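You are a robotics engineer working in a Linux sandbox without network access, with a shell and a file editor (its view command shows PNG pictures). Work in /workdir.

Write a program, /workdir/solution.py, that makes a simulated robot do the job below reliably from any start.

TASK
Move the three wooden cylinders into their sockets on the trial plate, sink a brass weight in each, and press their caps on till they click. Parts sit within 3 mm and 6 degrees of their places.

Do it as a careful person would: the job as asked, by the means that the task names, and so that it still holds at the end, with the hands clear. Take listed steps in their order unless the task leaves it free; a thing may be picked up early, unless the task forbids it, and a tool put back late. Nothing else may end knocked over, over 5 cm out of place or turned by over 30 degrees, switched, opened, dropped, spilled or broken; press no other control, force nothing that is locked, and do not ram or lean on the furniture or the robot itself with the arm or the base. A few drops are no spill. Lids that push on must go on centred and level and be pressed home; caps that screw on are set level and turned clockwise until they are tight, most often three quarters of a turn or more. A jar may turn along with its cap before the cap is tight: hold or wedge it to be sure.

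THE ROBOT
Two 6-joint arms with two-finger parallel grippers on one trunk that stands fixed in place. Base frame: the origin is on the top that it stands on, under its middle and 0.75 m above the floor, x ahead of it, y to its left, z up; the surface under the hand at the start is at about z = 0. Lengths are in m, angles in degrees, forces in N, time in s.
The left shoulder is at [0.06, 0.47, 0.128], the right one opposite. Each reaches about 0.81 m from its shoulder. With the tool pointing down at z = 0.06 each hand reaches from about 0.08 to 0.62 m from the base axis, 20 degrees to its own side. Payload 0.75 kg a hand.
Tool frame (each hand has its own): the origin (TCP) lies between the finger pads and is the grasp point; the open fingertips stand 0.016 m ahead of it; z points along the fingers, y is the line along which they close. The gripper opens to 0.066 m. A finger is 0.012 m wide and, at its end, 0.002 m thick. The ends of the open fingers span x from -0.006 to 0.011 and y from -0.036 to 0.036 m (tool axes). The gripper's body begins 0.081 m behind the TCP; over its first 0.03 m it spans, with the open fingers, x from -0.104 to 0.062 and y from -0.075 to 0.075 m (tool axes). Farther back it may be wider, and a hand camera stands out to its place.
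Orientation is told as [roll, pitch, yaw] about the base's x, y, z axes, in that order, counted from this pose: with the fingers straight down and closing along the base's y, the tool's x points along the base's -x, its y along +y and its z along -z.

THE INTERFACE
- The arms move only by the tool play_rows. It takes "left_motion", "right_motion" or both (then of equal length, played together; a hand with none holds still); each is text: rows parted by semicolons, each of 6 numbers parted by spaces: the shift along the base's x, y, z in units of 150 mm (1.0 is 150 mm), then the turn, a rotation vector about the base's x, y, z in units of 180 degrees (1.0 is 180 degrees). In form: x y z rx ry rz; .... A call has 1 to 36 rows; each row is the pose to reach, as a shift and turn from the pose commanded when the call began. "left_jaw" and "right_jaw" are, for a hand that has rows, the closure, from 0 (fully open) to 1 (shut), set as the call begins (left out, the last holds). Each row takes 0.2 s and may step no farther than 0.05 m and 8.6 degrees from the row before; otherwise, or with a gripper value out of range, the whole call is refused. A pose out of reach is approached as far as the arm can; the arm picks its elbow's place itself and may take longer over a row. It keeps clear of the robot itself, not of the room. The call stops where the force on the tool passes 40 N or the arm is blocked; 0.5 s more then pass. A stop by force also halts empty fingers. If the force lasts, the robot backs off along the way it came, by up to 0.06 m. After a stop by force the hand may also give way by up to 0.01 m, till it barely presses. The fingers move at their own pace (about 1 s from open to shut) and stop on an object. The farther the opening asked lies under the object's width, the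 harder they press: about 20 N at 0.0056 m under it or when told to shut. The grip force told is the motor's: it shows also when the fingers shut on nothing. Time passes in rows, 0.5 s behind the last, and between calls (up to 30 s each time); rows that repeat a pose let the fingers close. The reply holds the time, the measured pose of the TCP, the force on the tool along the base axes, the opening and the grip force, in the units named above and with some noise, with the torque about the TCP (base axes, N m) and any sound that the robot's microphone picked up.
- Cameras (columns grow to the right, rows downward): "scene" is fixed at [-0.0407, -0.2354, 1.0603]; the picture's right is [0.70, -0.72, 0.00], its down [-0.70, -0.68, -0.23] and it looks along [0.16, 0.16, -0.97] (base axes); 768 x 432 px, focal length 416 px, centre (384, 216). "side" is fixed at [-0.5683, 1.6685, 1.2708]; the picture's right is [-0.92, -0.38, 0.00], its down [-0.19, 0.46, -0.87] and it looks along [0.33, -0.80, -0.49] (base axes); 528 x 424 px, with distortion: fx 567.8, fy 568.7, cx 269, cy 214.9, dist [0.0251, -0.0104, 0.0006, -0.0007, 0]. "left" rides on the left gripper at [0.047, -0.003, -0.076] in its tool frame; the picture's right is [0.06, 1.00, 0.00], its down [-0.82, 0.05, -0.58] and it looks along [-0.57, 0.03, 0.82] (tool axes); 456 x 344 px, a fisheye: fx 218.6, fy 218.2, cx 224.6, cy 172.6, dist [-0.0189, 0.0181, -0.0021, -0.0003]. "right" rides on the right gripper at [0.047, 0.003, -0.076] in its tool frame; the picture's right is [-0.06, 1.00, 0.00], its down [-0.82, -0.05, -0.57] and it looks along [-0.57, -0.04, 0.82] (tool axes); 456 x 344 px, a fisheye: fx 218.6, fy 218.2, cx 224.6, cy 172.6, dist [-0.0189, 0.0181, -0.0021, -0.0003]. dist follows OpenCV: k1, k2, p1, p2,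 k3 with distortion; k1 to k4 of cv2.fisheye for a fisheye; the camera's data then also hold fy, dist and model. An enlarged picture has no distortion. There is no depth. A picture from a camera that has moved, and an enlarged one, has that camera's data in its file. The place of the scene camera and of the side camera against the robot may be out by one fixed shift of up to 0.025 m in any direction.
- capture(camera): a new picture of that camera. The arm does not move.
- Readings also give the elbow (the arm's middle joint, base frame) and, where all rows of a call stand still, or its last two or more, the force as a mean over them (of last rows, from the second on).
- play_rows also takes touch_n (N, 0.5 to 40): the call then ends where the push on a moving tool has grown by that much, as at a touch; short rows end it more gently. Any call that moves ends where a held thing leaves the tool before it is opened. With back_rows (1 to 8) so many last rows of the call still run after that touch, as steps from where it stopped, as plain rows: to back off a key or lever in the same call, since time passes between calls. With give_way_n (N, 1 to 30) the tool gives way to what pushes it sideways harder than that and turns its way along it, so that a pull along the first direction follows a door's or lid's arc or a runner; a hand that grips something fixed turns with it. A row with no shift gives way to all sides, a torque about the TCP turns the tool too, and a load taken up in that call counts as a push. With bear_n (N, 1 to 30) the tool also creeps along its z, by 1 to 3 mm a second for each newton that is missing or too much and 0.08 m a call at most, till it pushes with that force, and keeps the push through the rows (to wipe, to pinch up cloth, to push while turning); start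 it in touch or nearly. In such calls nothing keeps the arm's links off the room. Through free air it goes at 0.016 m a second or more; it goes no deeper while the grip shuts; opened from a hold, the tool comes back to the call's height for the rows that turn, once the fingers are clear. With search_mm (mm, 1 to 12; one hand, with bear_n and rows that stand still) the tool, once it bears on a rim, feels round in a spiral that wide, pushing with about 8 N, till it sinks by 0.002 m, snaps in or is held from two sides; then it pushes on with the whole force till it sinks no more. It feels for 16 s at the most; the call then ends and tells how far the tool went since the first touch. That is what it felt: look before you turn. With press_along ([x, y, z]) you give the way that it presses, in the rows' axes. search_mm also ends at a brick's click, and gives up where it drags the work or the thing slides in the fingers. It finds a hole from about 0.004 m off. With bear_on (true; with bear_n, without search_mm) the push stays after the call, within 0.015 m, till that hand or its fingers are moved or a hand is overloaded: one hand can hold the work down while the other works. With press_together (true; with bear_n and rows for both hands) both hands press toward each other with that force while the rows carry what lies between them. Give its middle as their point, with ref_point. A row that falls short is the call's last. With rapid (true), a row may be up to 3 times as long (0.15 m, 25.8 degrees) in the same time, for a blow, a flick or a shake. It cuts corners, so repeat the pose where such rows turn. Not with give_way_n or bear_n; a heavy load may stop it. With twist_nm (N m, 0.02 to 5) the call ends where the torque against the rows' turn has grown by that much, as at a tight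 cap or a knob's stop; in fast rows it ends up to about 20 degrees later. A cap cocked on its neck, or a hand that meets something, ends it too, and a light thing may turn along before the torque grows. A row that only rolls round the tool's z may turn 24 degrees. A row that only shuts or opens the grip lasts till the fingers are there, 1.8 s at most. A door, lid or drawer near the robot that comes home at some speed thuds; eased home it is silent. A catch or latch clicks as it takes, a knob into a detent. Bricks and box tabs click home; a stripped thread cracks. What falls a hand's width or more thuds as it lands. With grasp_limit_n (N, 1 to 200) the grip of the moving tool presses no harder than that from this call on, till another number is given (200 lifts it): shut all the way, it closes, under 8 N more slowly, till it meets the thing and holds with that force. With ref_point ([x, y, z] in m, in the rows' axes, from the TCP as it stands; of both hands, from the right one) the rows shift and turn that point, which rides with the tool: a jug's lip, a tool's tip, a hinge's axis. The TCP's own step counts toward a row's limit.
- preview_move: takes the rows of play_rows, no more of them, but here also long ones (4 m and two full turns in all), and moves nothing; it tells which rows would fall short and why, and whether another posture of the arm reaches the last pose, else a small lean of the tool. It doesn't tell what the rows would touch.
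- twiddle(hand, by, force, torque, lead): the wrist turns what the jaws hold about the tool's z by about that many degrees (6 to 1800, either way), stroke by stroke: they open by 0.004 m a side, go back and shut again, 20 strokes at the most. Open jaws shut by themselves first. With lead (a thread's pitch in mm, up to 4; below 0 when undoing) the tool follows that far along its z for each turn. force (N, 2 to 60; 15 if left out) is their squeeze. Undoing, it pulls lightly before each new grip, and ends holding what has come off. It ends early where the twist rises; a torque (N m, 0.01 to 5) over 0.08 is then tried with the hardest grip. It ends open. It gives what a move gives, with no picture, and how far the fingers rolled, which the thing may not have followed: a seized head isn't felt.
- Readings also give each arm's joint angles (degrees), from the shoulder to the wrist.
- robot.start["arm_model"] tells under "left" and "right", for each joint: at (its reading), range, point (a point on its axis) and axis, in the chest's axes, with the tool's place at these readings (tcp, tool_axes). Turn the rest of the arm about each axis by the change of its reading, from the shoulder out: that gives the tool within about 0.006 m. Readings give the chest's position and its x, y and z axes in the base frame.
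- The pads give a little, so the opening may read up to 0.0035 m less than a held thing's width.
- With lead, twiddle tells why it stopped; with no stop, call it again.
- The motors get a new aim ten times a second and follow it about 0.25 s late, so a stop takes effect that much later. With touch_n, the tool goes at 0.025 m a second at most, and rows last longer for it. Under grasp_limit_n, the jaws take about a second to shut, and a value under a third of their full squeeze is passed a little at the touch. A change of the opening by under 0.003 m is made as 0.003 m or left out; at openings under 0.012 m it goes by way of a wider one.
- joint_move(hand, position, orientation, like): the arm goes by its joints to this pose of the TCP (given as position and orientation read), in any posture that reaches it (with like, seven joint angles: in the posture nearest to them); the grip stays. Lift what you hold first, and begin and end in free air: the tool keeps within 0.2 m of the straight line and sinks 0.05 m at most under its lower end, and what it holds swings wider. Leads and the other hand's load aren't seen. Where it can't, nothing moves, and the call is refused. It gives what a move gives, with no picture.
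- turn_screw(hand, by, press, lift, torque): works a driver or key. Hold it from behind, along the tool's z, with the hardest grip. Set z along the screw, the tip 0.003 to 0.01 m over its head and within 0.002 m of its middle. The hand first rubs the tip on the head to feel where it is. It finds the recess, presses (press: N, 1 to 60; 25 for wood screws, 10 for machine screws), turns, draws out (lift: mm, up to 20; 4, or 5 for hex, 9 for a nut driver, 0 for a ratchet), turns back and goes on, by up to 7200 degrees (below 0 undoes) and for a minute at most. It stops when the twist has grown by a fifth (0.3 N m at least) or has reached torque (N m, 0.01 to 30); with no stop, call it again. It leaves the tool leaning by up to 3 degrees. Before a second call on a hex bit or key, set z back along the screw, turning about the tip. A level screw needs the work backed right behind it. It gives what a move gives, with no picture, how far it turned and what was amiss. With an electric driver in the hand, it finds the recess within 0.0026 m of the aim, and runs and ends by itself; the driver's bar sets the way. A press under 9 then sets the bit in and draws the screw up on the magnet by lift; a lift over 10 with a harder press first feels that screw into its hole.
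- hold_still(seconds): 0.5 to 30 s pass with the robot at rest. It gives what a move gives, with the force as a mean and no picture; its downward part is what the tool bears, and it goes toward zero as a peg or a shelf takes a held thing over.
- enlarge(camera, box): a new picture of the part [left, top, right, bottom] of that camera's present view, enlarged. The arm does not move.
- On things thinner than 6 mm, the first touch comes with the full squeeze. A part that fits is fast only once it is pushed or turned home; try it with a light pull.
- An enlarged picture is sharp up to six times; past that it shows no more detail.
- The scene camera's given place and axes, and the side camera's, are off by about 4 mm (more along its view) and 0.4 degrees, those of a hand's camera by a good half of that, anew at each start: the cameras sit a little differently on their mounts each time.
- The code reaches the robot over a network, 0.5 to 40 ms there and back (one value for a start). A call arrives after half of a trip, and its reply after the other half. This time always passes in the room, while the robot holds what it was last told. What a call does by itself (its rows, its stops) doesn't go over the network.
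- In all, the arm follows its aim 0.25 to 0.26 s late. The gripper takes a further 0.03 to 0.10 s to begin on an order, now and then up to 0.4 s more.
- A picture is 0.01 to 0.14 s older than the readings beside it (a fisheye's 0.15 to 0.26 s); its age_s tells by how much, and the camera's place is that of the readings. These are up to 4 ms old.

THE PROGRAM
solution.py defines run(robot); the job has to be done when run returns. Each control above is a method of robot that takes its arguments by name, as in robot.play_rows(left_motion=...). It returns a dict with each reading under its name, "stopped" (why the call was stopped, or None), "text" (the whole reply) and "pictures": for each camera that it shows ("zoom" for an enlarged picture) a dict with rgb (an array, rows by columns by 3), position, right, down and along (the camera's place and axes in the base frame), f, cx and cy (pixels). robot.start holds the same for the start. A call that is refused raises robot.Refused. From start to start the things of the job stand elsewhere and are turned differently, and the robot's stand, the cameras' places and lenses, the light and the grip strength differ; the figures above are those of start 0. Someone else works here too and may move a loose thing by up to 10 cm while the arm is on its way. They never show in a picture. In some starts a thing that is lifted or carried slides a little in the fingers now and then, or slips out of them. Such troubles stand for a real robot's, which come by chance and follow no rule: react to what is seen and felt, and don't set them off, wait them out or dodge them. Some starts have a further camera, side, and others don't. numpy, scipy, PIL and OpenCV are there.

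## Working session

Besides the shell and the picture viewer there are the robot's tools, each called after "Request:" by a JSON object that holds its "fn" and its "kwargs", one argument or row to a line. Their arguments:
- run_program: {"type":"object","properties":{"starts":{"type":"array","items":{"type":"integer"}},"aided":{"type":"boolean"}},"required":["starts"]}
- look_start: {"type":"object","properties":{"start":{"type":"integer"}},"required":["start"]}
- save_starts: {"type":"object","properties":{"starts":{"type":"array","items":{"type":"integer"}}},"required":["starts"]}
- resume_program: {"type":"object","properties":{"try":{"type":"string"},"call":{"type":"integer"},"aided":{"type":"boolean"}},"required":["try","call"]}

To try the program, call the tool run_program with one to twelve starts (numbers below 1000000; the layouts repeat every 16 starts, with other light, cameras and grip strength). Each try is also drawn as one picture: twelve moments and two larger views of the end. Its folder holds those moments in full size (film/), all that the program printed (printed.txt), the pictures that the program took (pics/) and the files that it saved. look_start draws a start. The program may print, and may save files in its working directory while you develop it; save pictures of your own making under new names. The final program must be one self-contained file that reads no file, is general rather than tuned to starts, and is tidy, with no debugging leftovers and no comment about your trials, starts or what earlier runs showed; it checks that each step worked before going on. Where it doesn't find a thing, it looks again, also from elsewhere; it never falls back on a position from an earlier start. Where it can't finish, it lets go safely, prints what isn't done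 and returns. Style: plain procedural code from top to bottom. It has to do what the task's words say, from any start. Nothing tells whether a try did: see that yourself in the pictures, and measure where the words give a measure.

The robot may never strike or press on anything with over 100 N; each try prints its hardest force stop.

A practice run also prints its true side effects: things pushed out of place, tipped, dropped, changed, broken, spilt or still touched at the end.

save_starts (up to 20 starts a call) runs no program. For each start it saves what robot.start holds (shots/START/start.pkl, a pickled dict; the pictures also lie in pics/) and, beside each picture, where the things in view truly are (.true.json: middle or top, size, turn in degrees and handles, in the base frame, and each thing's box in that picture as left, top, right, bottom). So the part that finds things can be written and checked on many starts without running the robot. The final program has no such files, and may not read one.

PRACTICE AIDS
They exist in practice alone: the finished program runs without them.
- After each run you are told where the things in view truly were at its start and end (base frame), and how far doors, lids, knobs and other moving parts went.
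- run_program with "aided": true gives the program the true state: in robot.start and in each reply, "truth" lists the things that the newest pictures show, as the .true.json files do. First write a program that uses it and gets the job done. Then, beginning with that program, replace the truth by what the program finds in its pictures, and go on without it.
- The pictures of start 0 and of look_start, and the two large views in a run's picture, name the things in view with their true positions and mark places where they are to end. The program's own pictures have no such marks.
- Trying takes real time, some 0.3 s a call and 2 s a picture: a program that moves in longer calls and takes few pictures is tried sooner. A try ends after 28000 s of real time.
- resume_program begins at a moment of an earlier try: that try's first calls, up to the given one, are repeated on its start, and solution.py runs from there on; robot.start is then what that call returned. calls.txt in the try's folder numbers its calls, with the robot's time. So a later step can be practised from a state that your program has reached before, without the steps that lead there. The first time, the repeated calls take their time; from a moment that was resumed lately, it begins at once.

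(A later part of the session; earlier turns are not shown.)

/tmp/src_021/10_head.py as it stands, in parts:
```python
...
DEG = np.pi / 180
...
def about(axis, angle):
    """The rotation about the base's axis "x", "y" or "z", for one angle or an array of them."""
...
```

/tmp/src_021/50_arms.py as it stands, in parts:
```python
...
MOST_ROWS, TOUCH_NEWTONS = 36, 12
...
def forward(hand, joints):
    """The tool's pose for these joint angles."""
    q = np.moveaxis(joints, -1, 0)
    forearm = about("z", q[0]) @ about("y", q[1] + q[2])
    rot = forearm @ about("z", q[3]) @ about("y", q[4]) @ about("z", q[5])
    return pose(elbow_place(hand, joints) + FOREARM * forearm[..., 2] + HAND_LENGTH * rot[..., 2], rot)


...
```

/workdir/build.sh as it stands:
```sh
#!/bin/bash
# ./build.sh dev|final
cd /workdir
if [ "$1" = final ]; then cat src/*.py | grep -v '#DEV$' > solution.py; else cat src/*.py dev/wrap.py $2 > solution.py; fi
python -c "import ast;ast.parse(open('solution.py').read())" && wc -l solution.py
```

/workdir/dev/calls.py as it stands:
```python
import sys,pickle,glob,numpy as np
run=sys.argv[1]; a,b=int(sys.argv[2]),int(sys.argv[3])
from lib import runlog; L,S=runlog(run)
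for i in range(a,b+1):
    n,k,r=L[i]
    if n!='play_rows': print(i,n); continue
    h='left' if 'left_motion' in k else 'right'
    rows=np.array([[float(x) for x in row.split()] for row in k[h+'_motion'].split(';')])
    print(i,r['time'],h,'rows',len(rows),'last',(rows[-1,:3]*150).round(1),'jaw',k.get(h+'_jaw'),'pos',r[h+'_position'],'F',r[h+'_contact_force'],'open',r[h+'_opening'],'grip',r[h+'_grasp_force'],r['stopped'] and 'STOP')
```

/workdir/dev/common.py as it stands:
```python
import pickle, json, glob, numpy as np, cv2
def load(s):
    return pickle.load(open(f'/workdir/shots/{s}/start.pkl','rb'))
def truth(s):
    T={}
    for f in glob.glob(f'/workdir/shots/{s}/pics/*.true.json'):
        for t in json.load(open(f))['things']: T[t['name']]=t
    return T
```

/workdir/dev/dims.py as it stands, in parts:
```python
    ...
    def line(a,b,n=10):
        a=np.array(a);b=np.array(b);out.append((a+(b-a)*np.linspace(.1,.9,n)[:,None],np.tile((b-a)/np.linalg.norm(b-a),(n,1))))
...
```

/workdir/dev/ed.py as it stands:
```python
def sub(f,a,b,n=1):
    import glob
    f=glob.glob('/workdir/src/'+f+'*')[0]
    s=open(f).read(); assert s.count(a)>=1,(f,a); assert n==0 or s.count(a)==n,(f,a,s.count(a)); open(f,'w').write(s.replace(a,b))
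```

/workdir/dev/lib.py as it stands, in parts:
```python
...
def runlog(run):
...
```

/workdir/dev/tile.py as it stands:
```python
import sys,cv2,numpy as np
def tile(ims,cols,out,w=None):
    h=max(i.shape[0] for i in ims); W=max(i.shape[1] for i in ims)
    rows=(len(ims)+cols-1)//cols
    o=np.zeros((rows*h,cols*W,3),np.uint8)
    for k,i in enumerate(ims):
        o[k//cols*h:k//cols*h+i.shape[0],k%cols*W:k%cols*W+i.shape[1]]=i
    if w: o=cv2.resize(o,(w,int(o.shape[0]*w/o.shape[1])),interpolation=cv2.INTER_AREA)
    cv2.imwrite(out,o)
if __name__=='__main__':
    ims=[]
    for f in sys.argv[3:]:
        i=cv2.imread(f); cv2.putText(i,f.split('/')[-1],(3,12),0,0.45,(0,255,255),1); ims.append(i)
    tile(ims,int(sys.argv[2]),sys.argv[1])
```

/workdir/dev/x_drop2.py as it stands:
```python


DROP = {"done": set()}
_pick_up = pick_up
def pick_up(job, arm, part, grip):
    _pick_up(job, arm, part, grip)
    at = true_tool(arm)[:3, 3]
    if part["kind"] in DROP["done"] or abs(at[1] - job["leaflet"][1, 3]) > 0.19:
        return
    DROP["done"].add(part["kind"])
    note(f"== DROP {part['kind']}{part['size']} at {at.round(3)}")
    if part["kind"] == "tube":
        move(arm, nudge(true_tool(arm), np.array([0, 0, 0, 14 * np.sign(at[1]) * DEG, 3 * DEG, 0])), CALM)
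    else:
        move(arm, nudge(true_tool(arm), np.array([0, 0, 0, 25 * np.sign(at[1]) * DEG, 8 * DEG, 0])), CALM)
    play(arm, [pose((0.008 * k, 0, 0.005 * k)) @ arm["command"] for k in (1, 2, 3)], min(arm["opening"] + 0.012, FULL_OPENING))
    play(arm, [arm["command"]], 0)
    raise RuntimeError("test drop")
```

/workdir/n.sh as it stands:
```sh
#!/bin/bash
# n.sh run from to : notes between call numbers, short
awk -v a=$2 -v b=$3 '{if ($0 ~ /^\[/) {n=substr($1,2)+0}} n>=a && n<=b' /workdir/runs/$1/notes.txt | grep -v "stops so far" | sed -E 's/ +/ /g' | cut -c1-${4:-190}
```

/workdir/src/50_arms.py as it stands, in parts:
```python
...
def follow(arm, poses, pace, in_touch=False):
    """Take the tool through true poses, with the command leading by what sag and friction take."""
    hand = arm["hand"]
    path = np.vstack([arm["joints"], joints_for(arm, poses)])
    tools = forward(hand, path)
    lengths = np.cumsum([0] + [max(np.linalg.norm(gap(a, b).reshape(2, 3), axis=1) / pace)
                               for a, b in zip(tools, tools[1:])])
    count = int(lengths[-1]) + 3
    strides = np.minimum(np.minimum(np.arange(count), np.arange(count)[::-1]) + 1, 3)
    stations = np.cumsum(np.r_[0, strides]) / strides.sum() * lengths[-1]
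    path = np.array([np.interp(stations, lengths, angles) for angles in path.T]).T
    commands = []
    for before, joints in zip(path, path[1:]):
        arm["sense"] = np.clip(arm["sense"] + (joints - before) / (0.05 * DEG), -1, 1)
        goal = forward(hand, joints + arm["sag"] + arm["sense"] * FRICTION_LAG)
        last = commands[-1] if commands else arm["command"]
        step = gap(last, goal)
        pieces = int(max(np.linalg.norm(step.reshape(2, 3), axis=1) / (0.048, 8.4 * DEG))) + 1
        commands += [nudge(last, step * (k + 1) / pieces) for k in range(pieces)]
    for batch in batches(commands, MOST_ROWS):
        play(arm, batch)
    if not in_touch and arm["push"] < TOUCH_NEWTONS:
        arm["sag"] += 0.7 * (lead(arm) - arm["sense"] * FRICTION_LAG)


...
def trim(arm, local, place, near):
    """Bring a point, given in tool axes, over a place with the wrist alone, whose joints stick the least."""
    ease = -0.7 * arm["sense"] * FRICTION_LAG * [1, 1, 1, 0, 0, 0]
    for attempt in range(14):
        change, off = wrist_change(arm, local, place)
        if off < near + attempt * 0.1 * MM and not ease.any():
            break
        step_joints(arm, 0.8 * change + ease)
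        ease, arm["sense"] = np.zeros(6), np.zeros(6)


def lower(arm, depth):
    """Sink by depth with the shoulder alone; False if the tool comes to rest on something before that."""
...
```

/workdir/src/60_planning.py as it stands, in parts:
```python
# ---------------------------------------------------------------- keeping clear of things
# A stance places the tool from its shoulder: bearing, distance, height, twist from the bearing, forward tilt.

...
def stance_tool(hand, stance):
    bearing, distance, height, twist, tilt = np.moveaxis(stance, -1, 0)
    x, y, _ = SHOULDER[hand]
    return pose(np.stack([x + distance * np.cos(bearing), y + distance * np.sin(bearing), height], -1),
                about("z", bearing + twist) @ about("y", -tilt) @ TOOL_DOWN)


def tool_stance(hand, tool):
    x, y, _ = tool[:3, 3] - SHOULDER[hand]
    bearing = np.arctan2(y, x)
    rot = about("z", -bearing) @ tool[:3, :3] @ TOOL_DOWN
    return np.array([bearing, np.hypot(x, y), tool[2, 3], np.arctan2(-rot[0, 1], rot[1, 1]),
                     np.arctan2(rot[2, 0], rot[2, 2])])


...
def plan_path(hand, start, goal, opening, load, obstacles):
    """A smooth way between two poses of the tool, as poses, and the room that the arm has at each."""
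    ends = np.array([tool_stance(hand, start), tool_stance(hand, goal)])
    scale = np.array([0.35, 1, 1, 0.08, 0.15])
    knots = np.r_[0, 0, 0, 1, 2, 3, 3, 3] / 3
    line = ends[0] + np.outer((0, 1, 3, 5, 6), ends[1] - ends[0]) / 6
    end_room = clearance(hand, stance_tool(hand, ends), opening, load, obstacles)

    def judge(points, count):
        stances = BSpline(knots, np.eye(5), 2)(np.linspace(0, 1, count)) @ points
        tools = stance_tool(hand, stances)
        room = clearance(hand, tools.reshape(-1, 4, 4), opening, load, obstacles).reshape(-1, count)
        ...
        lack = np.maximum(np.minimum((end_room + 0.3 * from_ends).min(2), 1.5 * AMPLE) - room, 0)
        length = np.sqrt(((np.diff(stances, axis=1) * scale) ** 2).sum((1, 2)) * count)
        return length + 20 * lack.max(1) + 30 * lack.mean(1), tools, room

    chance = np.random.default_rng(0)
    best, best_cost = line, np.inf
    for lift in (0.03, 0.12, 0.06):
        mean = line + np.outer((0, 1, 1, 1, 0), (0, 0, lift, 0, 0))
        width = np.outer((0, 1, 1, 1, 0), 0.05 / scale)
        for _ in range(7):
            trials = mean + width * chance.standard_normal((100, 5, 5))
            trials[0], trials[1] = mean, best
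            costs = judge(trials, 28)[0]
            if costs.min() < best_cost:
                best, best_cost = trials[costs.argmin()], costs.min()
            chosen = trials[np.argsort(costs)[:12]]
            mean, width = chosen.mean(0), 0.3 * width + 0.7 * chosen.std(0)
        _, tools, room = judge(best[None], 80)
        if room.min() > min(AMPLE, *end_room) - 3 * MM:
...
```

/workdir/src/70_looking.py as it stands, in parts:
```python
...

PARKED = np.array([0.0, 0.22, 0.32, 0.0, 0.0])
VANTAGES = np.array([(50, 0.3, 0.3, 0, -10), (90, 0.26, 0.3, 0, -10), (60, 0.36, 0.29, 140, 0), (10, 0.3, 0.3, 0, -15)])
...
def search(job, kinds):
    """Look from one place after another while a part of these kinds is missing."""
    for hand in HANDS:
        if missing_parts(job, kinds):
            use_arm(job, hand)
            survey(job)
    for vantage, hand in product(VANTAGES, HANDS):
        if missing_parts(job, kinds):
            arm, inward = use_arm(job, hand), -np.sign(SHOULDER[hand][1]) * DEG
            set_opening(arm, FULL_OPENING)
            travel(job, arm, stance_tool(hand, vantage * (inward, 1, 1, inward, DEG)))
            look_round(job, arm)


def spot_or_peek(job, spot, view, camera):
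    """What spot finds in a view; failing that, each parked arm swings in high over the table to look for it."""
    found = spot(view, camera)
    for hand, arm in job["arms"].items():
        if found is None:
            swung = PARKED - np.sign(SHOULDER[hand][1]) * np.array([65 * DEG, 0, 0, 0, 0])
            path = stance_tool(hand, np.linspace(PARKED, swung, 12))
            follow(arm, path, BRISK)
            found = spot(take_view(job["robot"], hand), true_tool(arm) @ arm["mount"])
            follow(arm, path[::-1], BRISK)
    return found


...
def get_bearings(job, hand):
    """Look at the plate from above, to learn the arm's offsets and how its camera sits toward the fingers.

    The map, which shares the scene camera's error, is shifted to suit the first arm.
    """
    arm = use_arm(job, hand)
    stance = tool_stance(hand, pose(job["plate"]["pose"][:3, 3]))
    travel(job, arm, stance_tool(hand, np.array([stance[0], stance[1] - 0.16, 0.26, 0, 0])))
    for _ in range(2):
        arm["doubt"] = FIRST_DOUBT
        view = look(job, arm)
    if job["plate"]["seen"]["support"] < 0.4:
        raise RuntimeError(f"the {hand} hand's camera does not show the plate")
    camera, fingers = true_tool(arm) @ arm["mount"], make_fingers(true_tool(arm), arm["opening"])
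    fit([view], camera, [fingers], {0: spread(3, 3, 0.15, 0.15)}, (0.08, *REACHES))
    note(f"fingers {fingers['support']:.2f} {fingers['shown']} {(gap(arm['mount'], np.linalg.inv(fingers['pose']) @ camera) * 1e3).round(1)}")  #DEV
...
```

```bash
cd /workdir/dev; sed -i "s/,r\['stopped'\] and 'STOP')/,'J',np.round(r[h+'_joint angles']).astype(int)[[0,1,3,4,5,6]],'STOP'*bool(r['stopped']))/; s/,'grip',r\[h+'_grasp_force'\]//; s/'jaw',k.get(h+'_jaw'),//" calls.py; ../n.sh 023_start312 194 212 150; python calls.py 023_start312 197 207; ../n.sh 023_start305 800 826 150; python calls.py 023_start305 806 826; ../n.sh 023_start312 96 108 130
```

```text
[194 214s] == large cylinder right tilt 60 room -3 from [ 0.357 -0.185 0.026] [-0.6 -0.8 -0. ] relay (array([0.08, 0.24, 0. ]), array([0., 0., 1.]))
[196 220s] travel right to [ 0.348 -0.189 0.094] room [43. 30. 30.]
[198 226s] look [ 0.7 -1.1 0.4] [ 0. 0.1 -0.2] p:0.91/154 t1:0.25/4 t2:0.97/35 w1:0.71/48 c0:0.91/23 t0:0.98/148
[198 226s] pick off [ -0.3 -0.2 -67.2 -20.4 -32.6 0.6]
[204 253s] STOPPED stopped in row 17 (right hand): the force on the tool passed its limit at 40 N (the readings are from after the stop); the commande
[204 253s] TROUBLE stopped in row 17 (right hand): the force on the tool passed its limit at 40 N (the readings are from after the stop); the commande
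[208 260s] look [ 0.5 0. -1.4] [-0.6 -0.3 -0.1] p:0.92/119 t1:0.92/153 t2:0.98/104 w0:0.82/22 t0:0.87/15
[208 260s] left: seated False support 0.87 home False clicked False
[209 260s] spot tube [ 0.357 -0.186] right 0.00
[210 260s] == large cylinder right tilt 70 room -7 from [ 0.36 -0.186 0.026] [-0.5 -0.8 -0. ] relay (array([0.08, 0.24, 0. ]), array([0., 0., 1.]))
[212 265s] travel right to [ 0.351 -0.189 0.095] room [-326. -326. 3.]
197 226.5 right rows 30 last [  76.6 -127.4  -94.1] pos [0.3446, -0.1927, 0.0984] F [7.3, 4.2, -1.2] open 0.0641 J [ 41  -2 124  12  31 158] 
198 capture
199 232.2 right rows 36 last [ -8.    0.7 -23.3] pos [0.3372, -0.1945, 0.0861] F [-2.6, -4.0, 0.0] open 0.0641 J [ 47  -2 126 -11  28 175] 
200 233.4 right rows 11 last [-15.6   3.9 -28.2] pos [0.3396, -0.194, 0.0859] F [0.1, -2.5, 3.3] open 0.0641 J [ 49  -2 126 -18  28 174] 
201 234.2 right rows 36 last [ 1.1 -5.4 -0.4] pos [0.3382, -0.1914, 0.0849] F [1.3, 4.3, 0.2] open 0.0641 J [ 48  -2 127 -16  26 175] 
202 241.7 right rows 35 last [-40.2  91.4  26.7] pos [0.3024, -0.1012, 0.1131] F [1.4, 0.3, 3.5] open 0.0641 J [ 77  11 116 -68  54 141] 
203 249.5 right rows 36 last [ 1.9 -4.5  9.5] pos [0.3006, -0.103, 0.1155] F [1.1, 8.3, -2.0] open 0.0641 J [ 77  10 116 -68  54 145] 
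204 253.2 right rows 36 last [  2.6 -11.5  -8.1] pos [0.3004, -0.0913, 0.163] F [0.0, -0.1, -5.0] open 0.0641 J [ 83  18 118 -95  77  94] STOP
205 254.2 right rows 2 last [0. 0. 0.] pos [0.3005, -0.0913, 0.1633] F [1.4, 0.1, -2.9] open 0.0642 J [ 83  18 117 -95  77  95] 
206 254.9 right rows 1 last [0. 0. 0.] pos [0.3006, -0.0913, 0.1635] F [-0.1, 0.7, -3.8] open 0.0642 J [ 83  18 117 -95  77  95] 
207 259.9 right rows 22 last [-67.8  68.    4. ] pos [0.235, -0.0214, 0.1677] F [-0.5, 5.8, -6.7] open 0.0642 J [  85   21  127 -135   77  -47] 
[800 829s] == small cap right tilt -130 room 19 from [-0.055 -0.251 0.016] [ 0. 0. -1.] relay (array([ 0.33 , -0.066, 0.018]), array([0., 1., 0.]))
[802 846s] travel right to [-0.049 -0.253 0.077] room [37. 33. 33.]
[804 850s] look [1.7 0.1 1.9] [ 1. -0.4 0.6] c2:1.00/110
[804 850s] pick off [ -2.9 5.2 -61.7 -0.7 0.9 -1.7]
[807 853s] look [1.7 0. 1. ] [-0.2 -0.5 -0.3] c2:0.94/123
[807 853s] pick off [-3.9 0.1 -1.6 -0.2 1. -0. ]
[809 854s] look [ 0. -0.1 -0.7] [-0.3 -0. -0.2] c2:0.95/129
[809 854s] pick off [ 0.6 1.5 1.2 0.8 -0. 0.3]
[811 856s] look [-1.5 0.6 -2.5] [-0.1 0.4 0.7] c2:0.72/92
[811 856s] pick off [ 3.1 -0.9 3.4 0.9 -0.2 -0.7]
[825 867s] STOPPED stopped in row 1 (right hand): the force on the tool passed its limit at 47 N (the readings are from after the stop); the commanded
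[825 867s] TROUBLE stopped in row 1 (right hand): the force on the tool passed its limit at 47 N (the readings are from after the stop); the commanded
806 853.0 right rows 3 last [1.7 9.3 7.7] pos [-0.0408, -0.2474, 0.0611] F [1.6, -1.3, -5.9] open 0.0591 J [  75  -11  157   71   55 -138] 
807 capture
808 854.4 right rows 3 last [-5.8 -6.9 -7.5] pos [-0.0447, -0.2484, 0.0591] F [1.8, 0.3, 4.1] open 0.0591 J [  76  -10  157   73   55 -138] 
809 capture
810 856.1 right rows 5 last [  4.3   1.5 -33.6] pos [-0.0416, -0.2475, 0.0258] F [-1.0, 0.4, 4.3] open 0.0591 J [  75    0  159   81   52 -153] 
811 capture
812 857.1 right rows 1 last [ 2.4  2.  -0.5] pos [-0.0408, -0.2472, 0.0241] F [-0.5, 2.6, -1.8] open 0.0589 J [  75    0  159   81   52 -153] 
813 857.8 right rows 1 last [ 1.6 -1.  -2.2] pos [-0.0404, -0.2476, 0.0238] F [-3.4, 1.0, 2.9] open 0.0589 J [  75    0  159   80   51 -154] 
814 858.5 right rows 1 last [ 1.2 -0.7 -1.6] pos [-0.0404, -0.2477, 0.0238] F [-5.4, 2.4, 1.7] open 0.0589 J [  76   -1  159   80   51 -153] 
815 859.2 right rows 1 last [ 1.2 -0.6 -1.6] pos [-0.0405, -0.2477, 0.0238] F [-5.8, 0.8, 4.7] open 0.0589 J [  76   -1  159   80   51 -153] 
816 860.0 right rows 1 last [ 1.2 -0.7 -1.6] pos [-0.0405, -0.2476, 0.0238] F [-7.3, -3.5, 14.8] open 0.0593 J [  76   -1  159   80   50 -153] 
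817 860.7 right rows 1 last [ 1.2 -0.8 -1.6] pos [-0.0405, -0.2477, 0.0237] F [-7.5, 2.1, 10.4] open 0.0591 J [  76   -1  159   80   50 -152] 
818 861.4 right rows 1 last [ 1.2 -0.7 -1.5] pos [-0.0407, -0.2475, 0.0237] F [-7.7, -0.8, 15.3] open 0.0593 J [  76   -1  158   79   50 -152] 
819 862.1 right rows 1 last [ 1.3 -0.9 -1.7] pos [-0.0408, -0.2474, 0.0238] F [-6.5, 0.6, 20.8] open 0.0597 J [  76   -2  158   79   50 -152] 
820 862.8 right rows 1 last [ 1.3 -1.1 -1.7] pos [-0.0409, -0.2474, 0.0238] F [-12.9, -0.7, 25.0] open 0.0595 J [  76   -2  158   79   50 -152] 
821 863.5 right rows 1 last [ 1.4 -1.1 -1.7] pos [-0.0409, -0.2474, 0.0238] F [-13.2, 3.2, 20.6] open 0.0593 J [  76   -2  158   79   50 -152] 
822 864.2 right rows 1 last [ 1.4 -1.1 -1.7] pos [-0.0411, -0.2475, 0.0238] F [-16.6, 2.8, 23.5] open 0.0591 J [  77   -2  158   79   50 -152] 
823 864.9 right rows 1 last [ 1.5 -1.  -1.7] pos [-0.0413, -0.2474, 0.0238] F [-15.2, 4.0, 27.8] open 0.0593 J [  77   -2  158   78   50 -151] 
824 865.8 right rows 1 last [ 1.7 -1.1 -1.8] pos [-0.0415, -0.2472, 0.0241] F [-19.9, 5.1, 28.9] open 0.0593 J [  77   -2  158   78   50 -151] 
825 866.9 right rows 1 last [ 1.7 -1.3 -1.9] pos [-0.042, -0.2474, 0.0245] F [3.4, -3.2, 7.7] open 0.0595 J [  77   -2  158   78   50 -151] STOP
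826 867.8 right rows 2 last [0. 0. 0.] pos [-0.042, -0.2474, 0.0245] F [3.3, -2.8, 7.4] open 0.0595 J [  77   -2  158   78   50 -151] 
[96 109s] look [-0.1 -0.2 0.7] [ 0.1 -0.2 -0.1] p:0.67/172 t0:0.04/146 t1:0.85/95 w0:1.00/32 c1:1.00/17
[96 109s] left: seated False support 0.04 home False clicked False
[97 109s] spot tube [ 0.381 -0.035] right 0.00
[98 109s] look [-0.1 -0.1 0.5] [ 0.1 -0.1 0. ] p:0.67/172 t1:0.86/95 w0:1.00/32 c1:1.00/17
[99 109s] spot tube [0.227 0.043] right 0.00
[100 109s] spot tube [0.2 0.073] right 0.00
[101 109s] spot tube [ 0.266 -0.002] right 0.00
[103 109s] spot tube [ 0.38 -0.134] scene 0.00
[104 109s] spot tube [ 0.314 -0.23 ] scene 0.00
[105 109s] spot tube [ 0.356 -0.185] scene 0.86 0L:0.86,1.0,1.0 0L:0.86,1.0,1.0
[106 109s] spot weight [ 0.392 -0.29 ] scene 0.97 2U:0.54,1.0,0.9 2L:0.97,1.0,1.0
[107 109s] == small cylinder left tilt 10 room 30 from [0.166 0.315 0.06 ] [-0. -0. 1.] relay (array([0.14, 0. , 0. ]), array([0.,
[107 109s] travel right to [ 0.28 -0.47 0.32] room [-36. -36. 62.]
```

```bash
cd /workdir/dev; python - <<'E'
from lib import *
L,S=runlog('023_start305');print([l for l in L[825][2]['text'].split('\n') if not l.startswith(('left','right','chest'))])
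import collections
print(collections.Counter(l.split('TEXT')[1].strip()[:110] for f in glob.glob('/workdir/runs/02[13]*/notes.txt') for l in open(f) if 'TEXT' in l).most_common(8))
from ed import sub
sub('60','# A stance places the tool from its shoulder: bearing, distance, height, twist from the bearing, forward tilt.','# A stance places the tool from its shoulder: bearing, distance, height, twist from the bearing, tilt, sideways lean.')
sub('60','twist, tilt = np.moveaxis','twist, tilt, lean = np.moveaxis')
sub('60','about("z", bearing + twist) @ about("y", -tilt)','about("z", bearing + twist) @ about("x", lean) @ about("y", -tilt)')
sub('60','np.arctan2(rot[2, 0], rot[2, 2])])','np.arctan2(rot[2, 0], rot[2, 2]), np.arcsin(rot[2, 1])])')
sub('60','[0.35, 1, 1, 0.08, 0.15]','[0.35, 1, 1, 0.08, 0.15, 0.15]')
sub('60','0.05 / scale)','np.array([0.05] * 5 + [0]) / scale)')
sub('60','chance.standard_normal((100, 5, 5))','chance.standard_normal((100, *line.shape))')
sub('70','PARKED = np.array([0.0, 0.22, 0.32, 0.0, 0.0])','PARKED = np.array([0, 0.22, 0.32, 0, 0, 0])')
sub('70','vantage * (inward, 1, 1, inward, DEG))','np.r_[vantage * (inward, 1, 1, inward, DEG), 0])')
sub('70','np.array([65 * DEG, 0, 0, 0, 0])','np.array([65 * DEG, 0, 0, 0, 0, 0])')
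sub('70','0.26, 0, 0])))','0.26, 0, 0, 0])))')
sub('50','''    tools = forward(hand, path)
''','''    if abs(np.diff(path, axis=0)).max() > np.pi / 2:
        raise RuntimeError(f"the {hand} wrist would have to swing round")
    tools = forward(hand, path)
''')
sub('50','''        ease, arm["sense"] = np.zeros(6), np.zeros(6)
''','''        ease, arm["sense"] = np.zeros(6), np.zeros(6)
        if arm["push"] > TOUCH_NEWTONS:
            break
''')
E
grep -n "stance" ../src/[678][05]*.py | grep -v "^../src/60"; cd ..; ./build.sh dev dev/x_drop2.py;  for s in 304 309 314; do echo "--- $s"; grep -E "==|TROUBLE|left:|travel.* -[0-9]+\. " runs/023_start$s/notes.txt | sed -E 's/array//g; s/ +/ /g' | cut -c1-150 | grep -A3 "DROP" | grep -v "test drop\|^--"; done
```

```text
['time: 866.9', 'stops so far: 1, the hardest at 47 N', 'stopped in row 1 (right hand): the force on the tool passed its limit at 47 N (the readings are from after the stop); the commanded pose is now the measured one']
[('heard: snap', 45), ('the right wrist leant on something, up to 8 N', 1), ('heard: thud', 1)]
../src/65_choosing.py:94:    """Bare spots of the table round the plate, each with the distance to the nearest thing."""
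../src/65_choosing.py:96:    posts = distance_to(obstacles_round(job, "left", part, False), spots + 0.01 * UP)
../src/70_looking.py:51:    goal = stance_tool(arm["hand"], PARKED)
../src/70_looking.py:65:    start = tool_stance(hand, true_tool(arm))
../src/70_looking.py:68:    stances = np.vstack([np.linspace(a, b, 8) for a, b in ((start, risen), (risen, drawn), (drawn, PARKED))])
../src/70_looking.py:69:    follow(arm, stance_tool(hand, stances), BRISK)
../src/70_looking.py:234:            travel(job, arm, stance_tool(hand, np.r_[vantage * (inward, 1, 1, inward, DEG), 0]))
../src/70_looking.py:244:            path = stance_tool(hand, np.linspace(PARKED, swung, 12))
../src/70_looking.py:276:    stance = tool_stance(hand, pose(job["plate"]["pose"][:3, 3]))
../src/70_looking.py:277:    travel(job, arm, stance_tool(hand, np.array([stance[0], stance[1] - 0.16, 0.26, 0, 0, 0])))
1903 solution.py
--- 304
[38 44s] == DROP tube1 at [0.317 0.147 0.195]
[45 52s] left: seated False support 0.01 home False clicked False
[47 52s] == medium cylinder left tilt 10 room 30 from [0.314 0.179 0.075] [0. 0. 1.] relay None
[325 340s] == DROP weight2 at [ 0.097 -0.138 0.101]
[332 350s] left: seated False support 0.00 home False clicked False
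[334 350s] == large weight right tilt 30 room 25 from [ 0.1 -0.068 0.025] [ 0. -0. 1.] relay None
[589 616s] == DROP cap1 at [0.089 0.048 0.081]
[596 625s] left: seated False support 0.12 home False clicked False
[600 625s] == medium cap left tilt 100 room 20 from [0.114 0.091 0.023] [0.6 0.8 0. ] relay (([0.33 , 0.016, 0.022]), ([-0., -1., 0.]))
--- 309
[34 35s] == DROP tube1 at [ 0.177 -0.02 0.193]
[41 44s] left: seated False support 0.02 home False clicked False
[43 44s] == medium cylinder right tilt 10 room 30 from [ 0.17 -0.053 0.075] [-0. 0. 1.] relay None
[418 416s] == DROP cap2 at [ 0.457 -0.172 0.079]
[425 425s] left: seated False support 0.28 home False clicked False
[429 425s] == large cap right tilt 30 room 30 from [ 0.418 -0.346 0.016] [-0. 0. 1.] relay None
--- 314
[37 42s] == DROP tube1 at [0.367 0.154 0.193]
[44 51s] left: seated False support 0.00 home False clicked False
[48 51s] == small cylinder left tilt 20 room 30 from [0.207 0.232 0.06 ] [0. 0. 1.] relay None
[355 370s] == DROP weight2 at [ 0.31 -0.209 0.099]
[362 379s] left: seated False support 0.00 home False clicked False
[364 379s] == medium weight right tilt 20 room 28 from [ 0.121 -0.269 0.026] [ 0. -0. 1.] relay None
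[503 534s] == DROP cap1 at [0.149 0.142 0.08 ]
[510 544s] left: seated False support 0.36 home False clicked False
[524 544s] == small cap right tilt 10 room 30 from [ 0.324 -0.296 0.016] [-0. 0. 1.] relay None
```

```bash
cd /workdir && cat build.sh && ls runs | tail -30 && wc -l src/* && cat dev/x_drop2.py
```

```text
#!/bin/bash
# ./build.sh dev|final
cd /workdir
if [ "$1" = final ]; then cat src/*.py | grep -v '#DEV$' > solution.py; else cat src/*.py dev/wrap.py $2 > solution.py; fi
python -c "import ast;ast.parse(open('solution.py').read())" && wc -l solution.py
018_start200
018_start201
018_start202
018_start203
018_start204
018_start205
018_start206
018_start207
019_start110
019_start111
020_start111
021_start208
021_start209
021_start210
021_start211
021_start212
021_start213
021_start214
021_start215
021_start5008
021_start5011
021_start5014
021_start5016
022_start209
023_start304
023_start305
023_start306
023_start309
023_start312
023_start314
  102 src/10_head.py
  165 src/20_models.py
  234 src/30_pictures.py
  171 src/40_finding.py
  202 src/50_arms.py
  148 src/60_planning.py
  158 src/65_choosing.py
  299 src/70_looking.py
  316 src/80_job.py
 1795 total


DROP = {"done": set()}
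_pick_up = pick_up
def pick_up(job, arm, part, grip):
    _pick_up(job, arm, part, grip)
    at = true_tool(arm)[:3, 3]
    if part["kind"] in DROP["done"] or abs(at[1] - job["leaflet"][1, 3]) > 0.19:
        return
    DROP["done"].add(part["kind"])
    note(f"== DROP {part['kind']}{part['size']} at {at.round(3)}")
    if part["kind"] == "tube":
        move(arm, nudge(true_tool(arm), np.array([0, 0, 0, 14 * np.sign(at[1]) * DEG, 3 * DEG, 0])), CALM)
    else:
        move(arm, nudge(true_tool(arm), np.array([0, 0, 0, 25 * np.sign(at[1]) * DEG, 8 * DEG, 0])), CALM)
    play(arm, [pose((0.008 * k, 0, 0.005 * k)) @ arm["command"] for k in (1, 2, 3)], min(arm["opening"] + 0.012, FULL_OPENING))
    play(arm, [arm["command"]], 0)
    raise RuntimeError("test drop")
```

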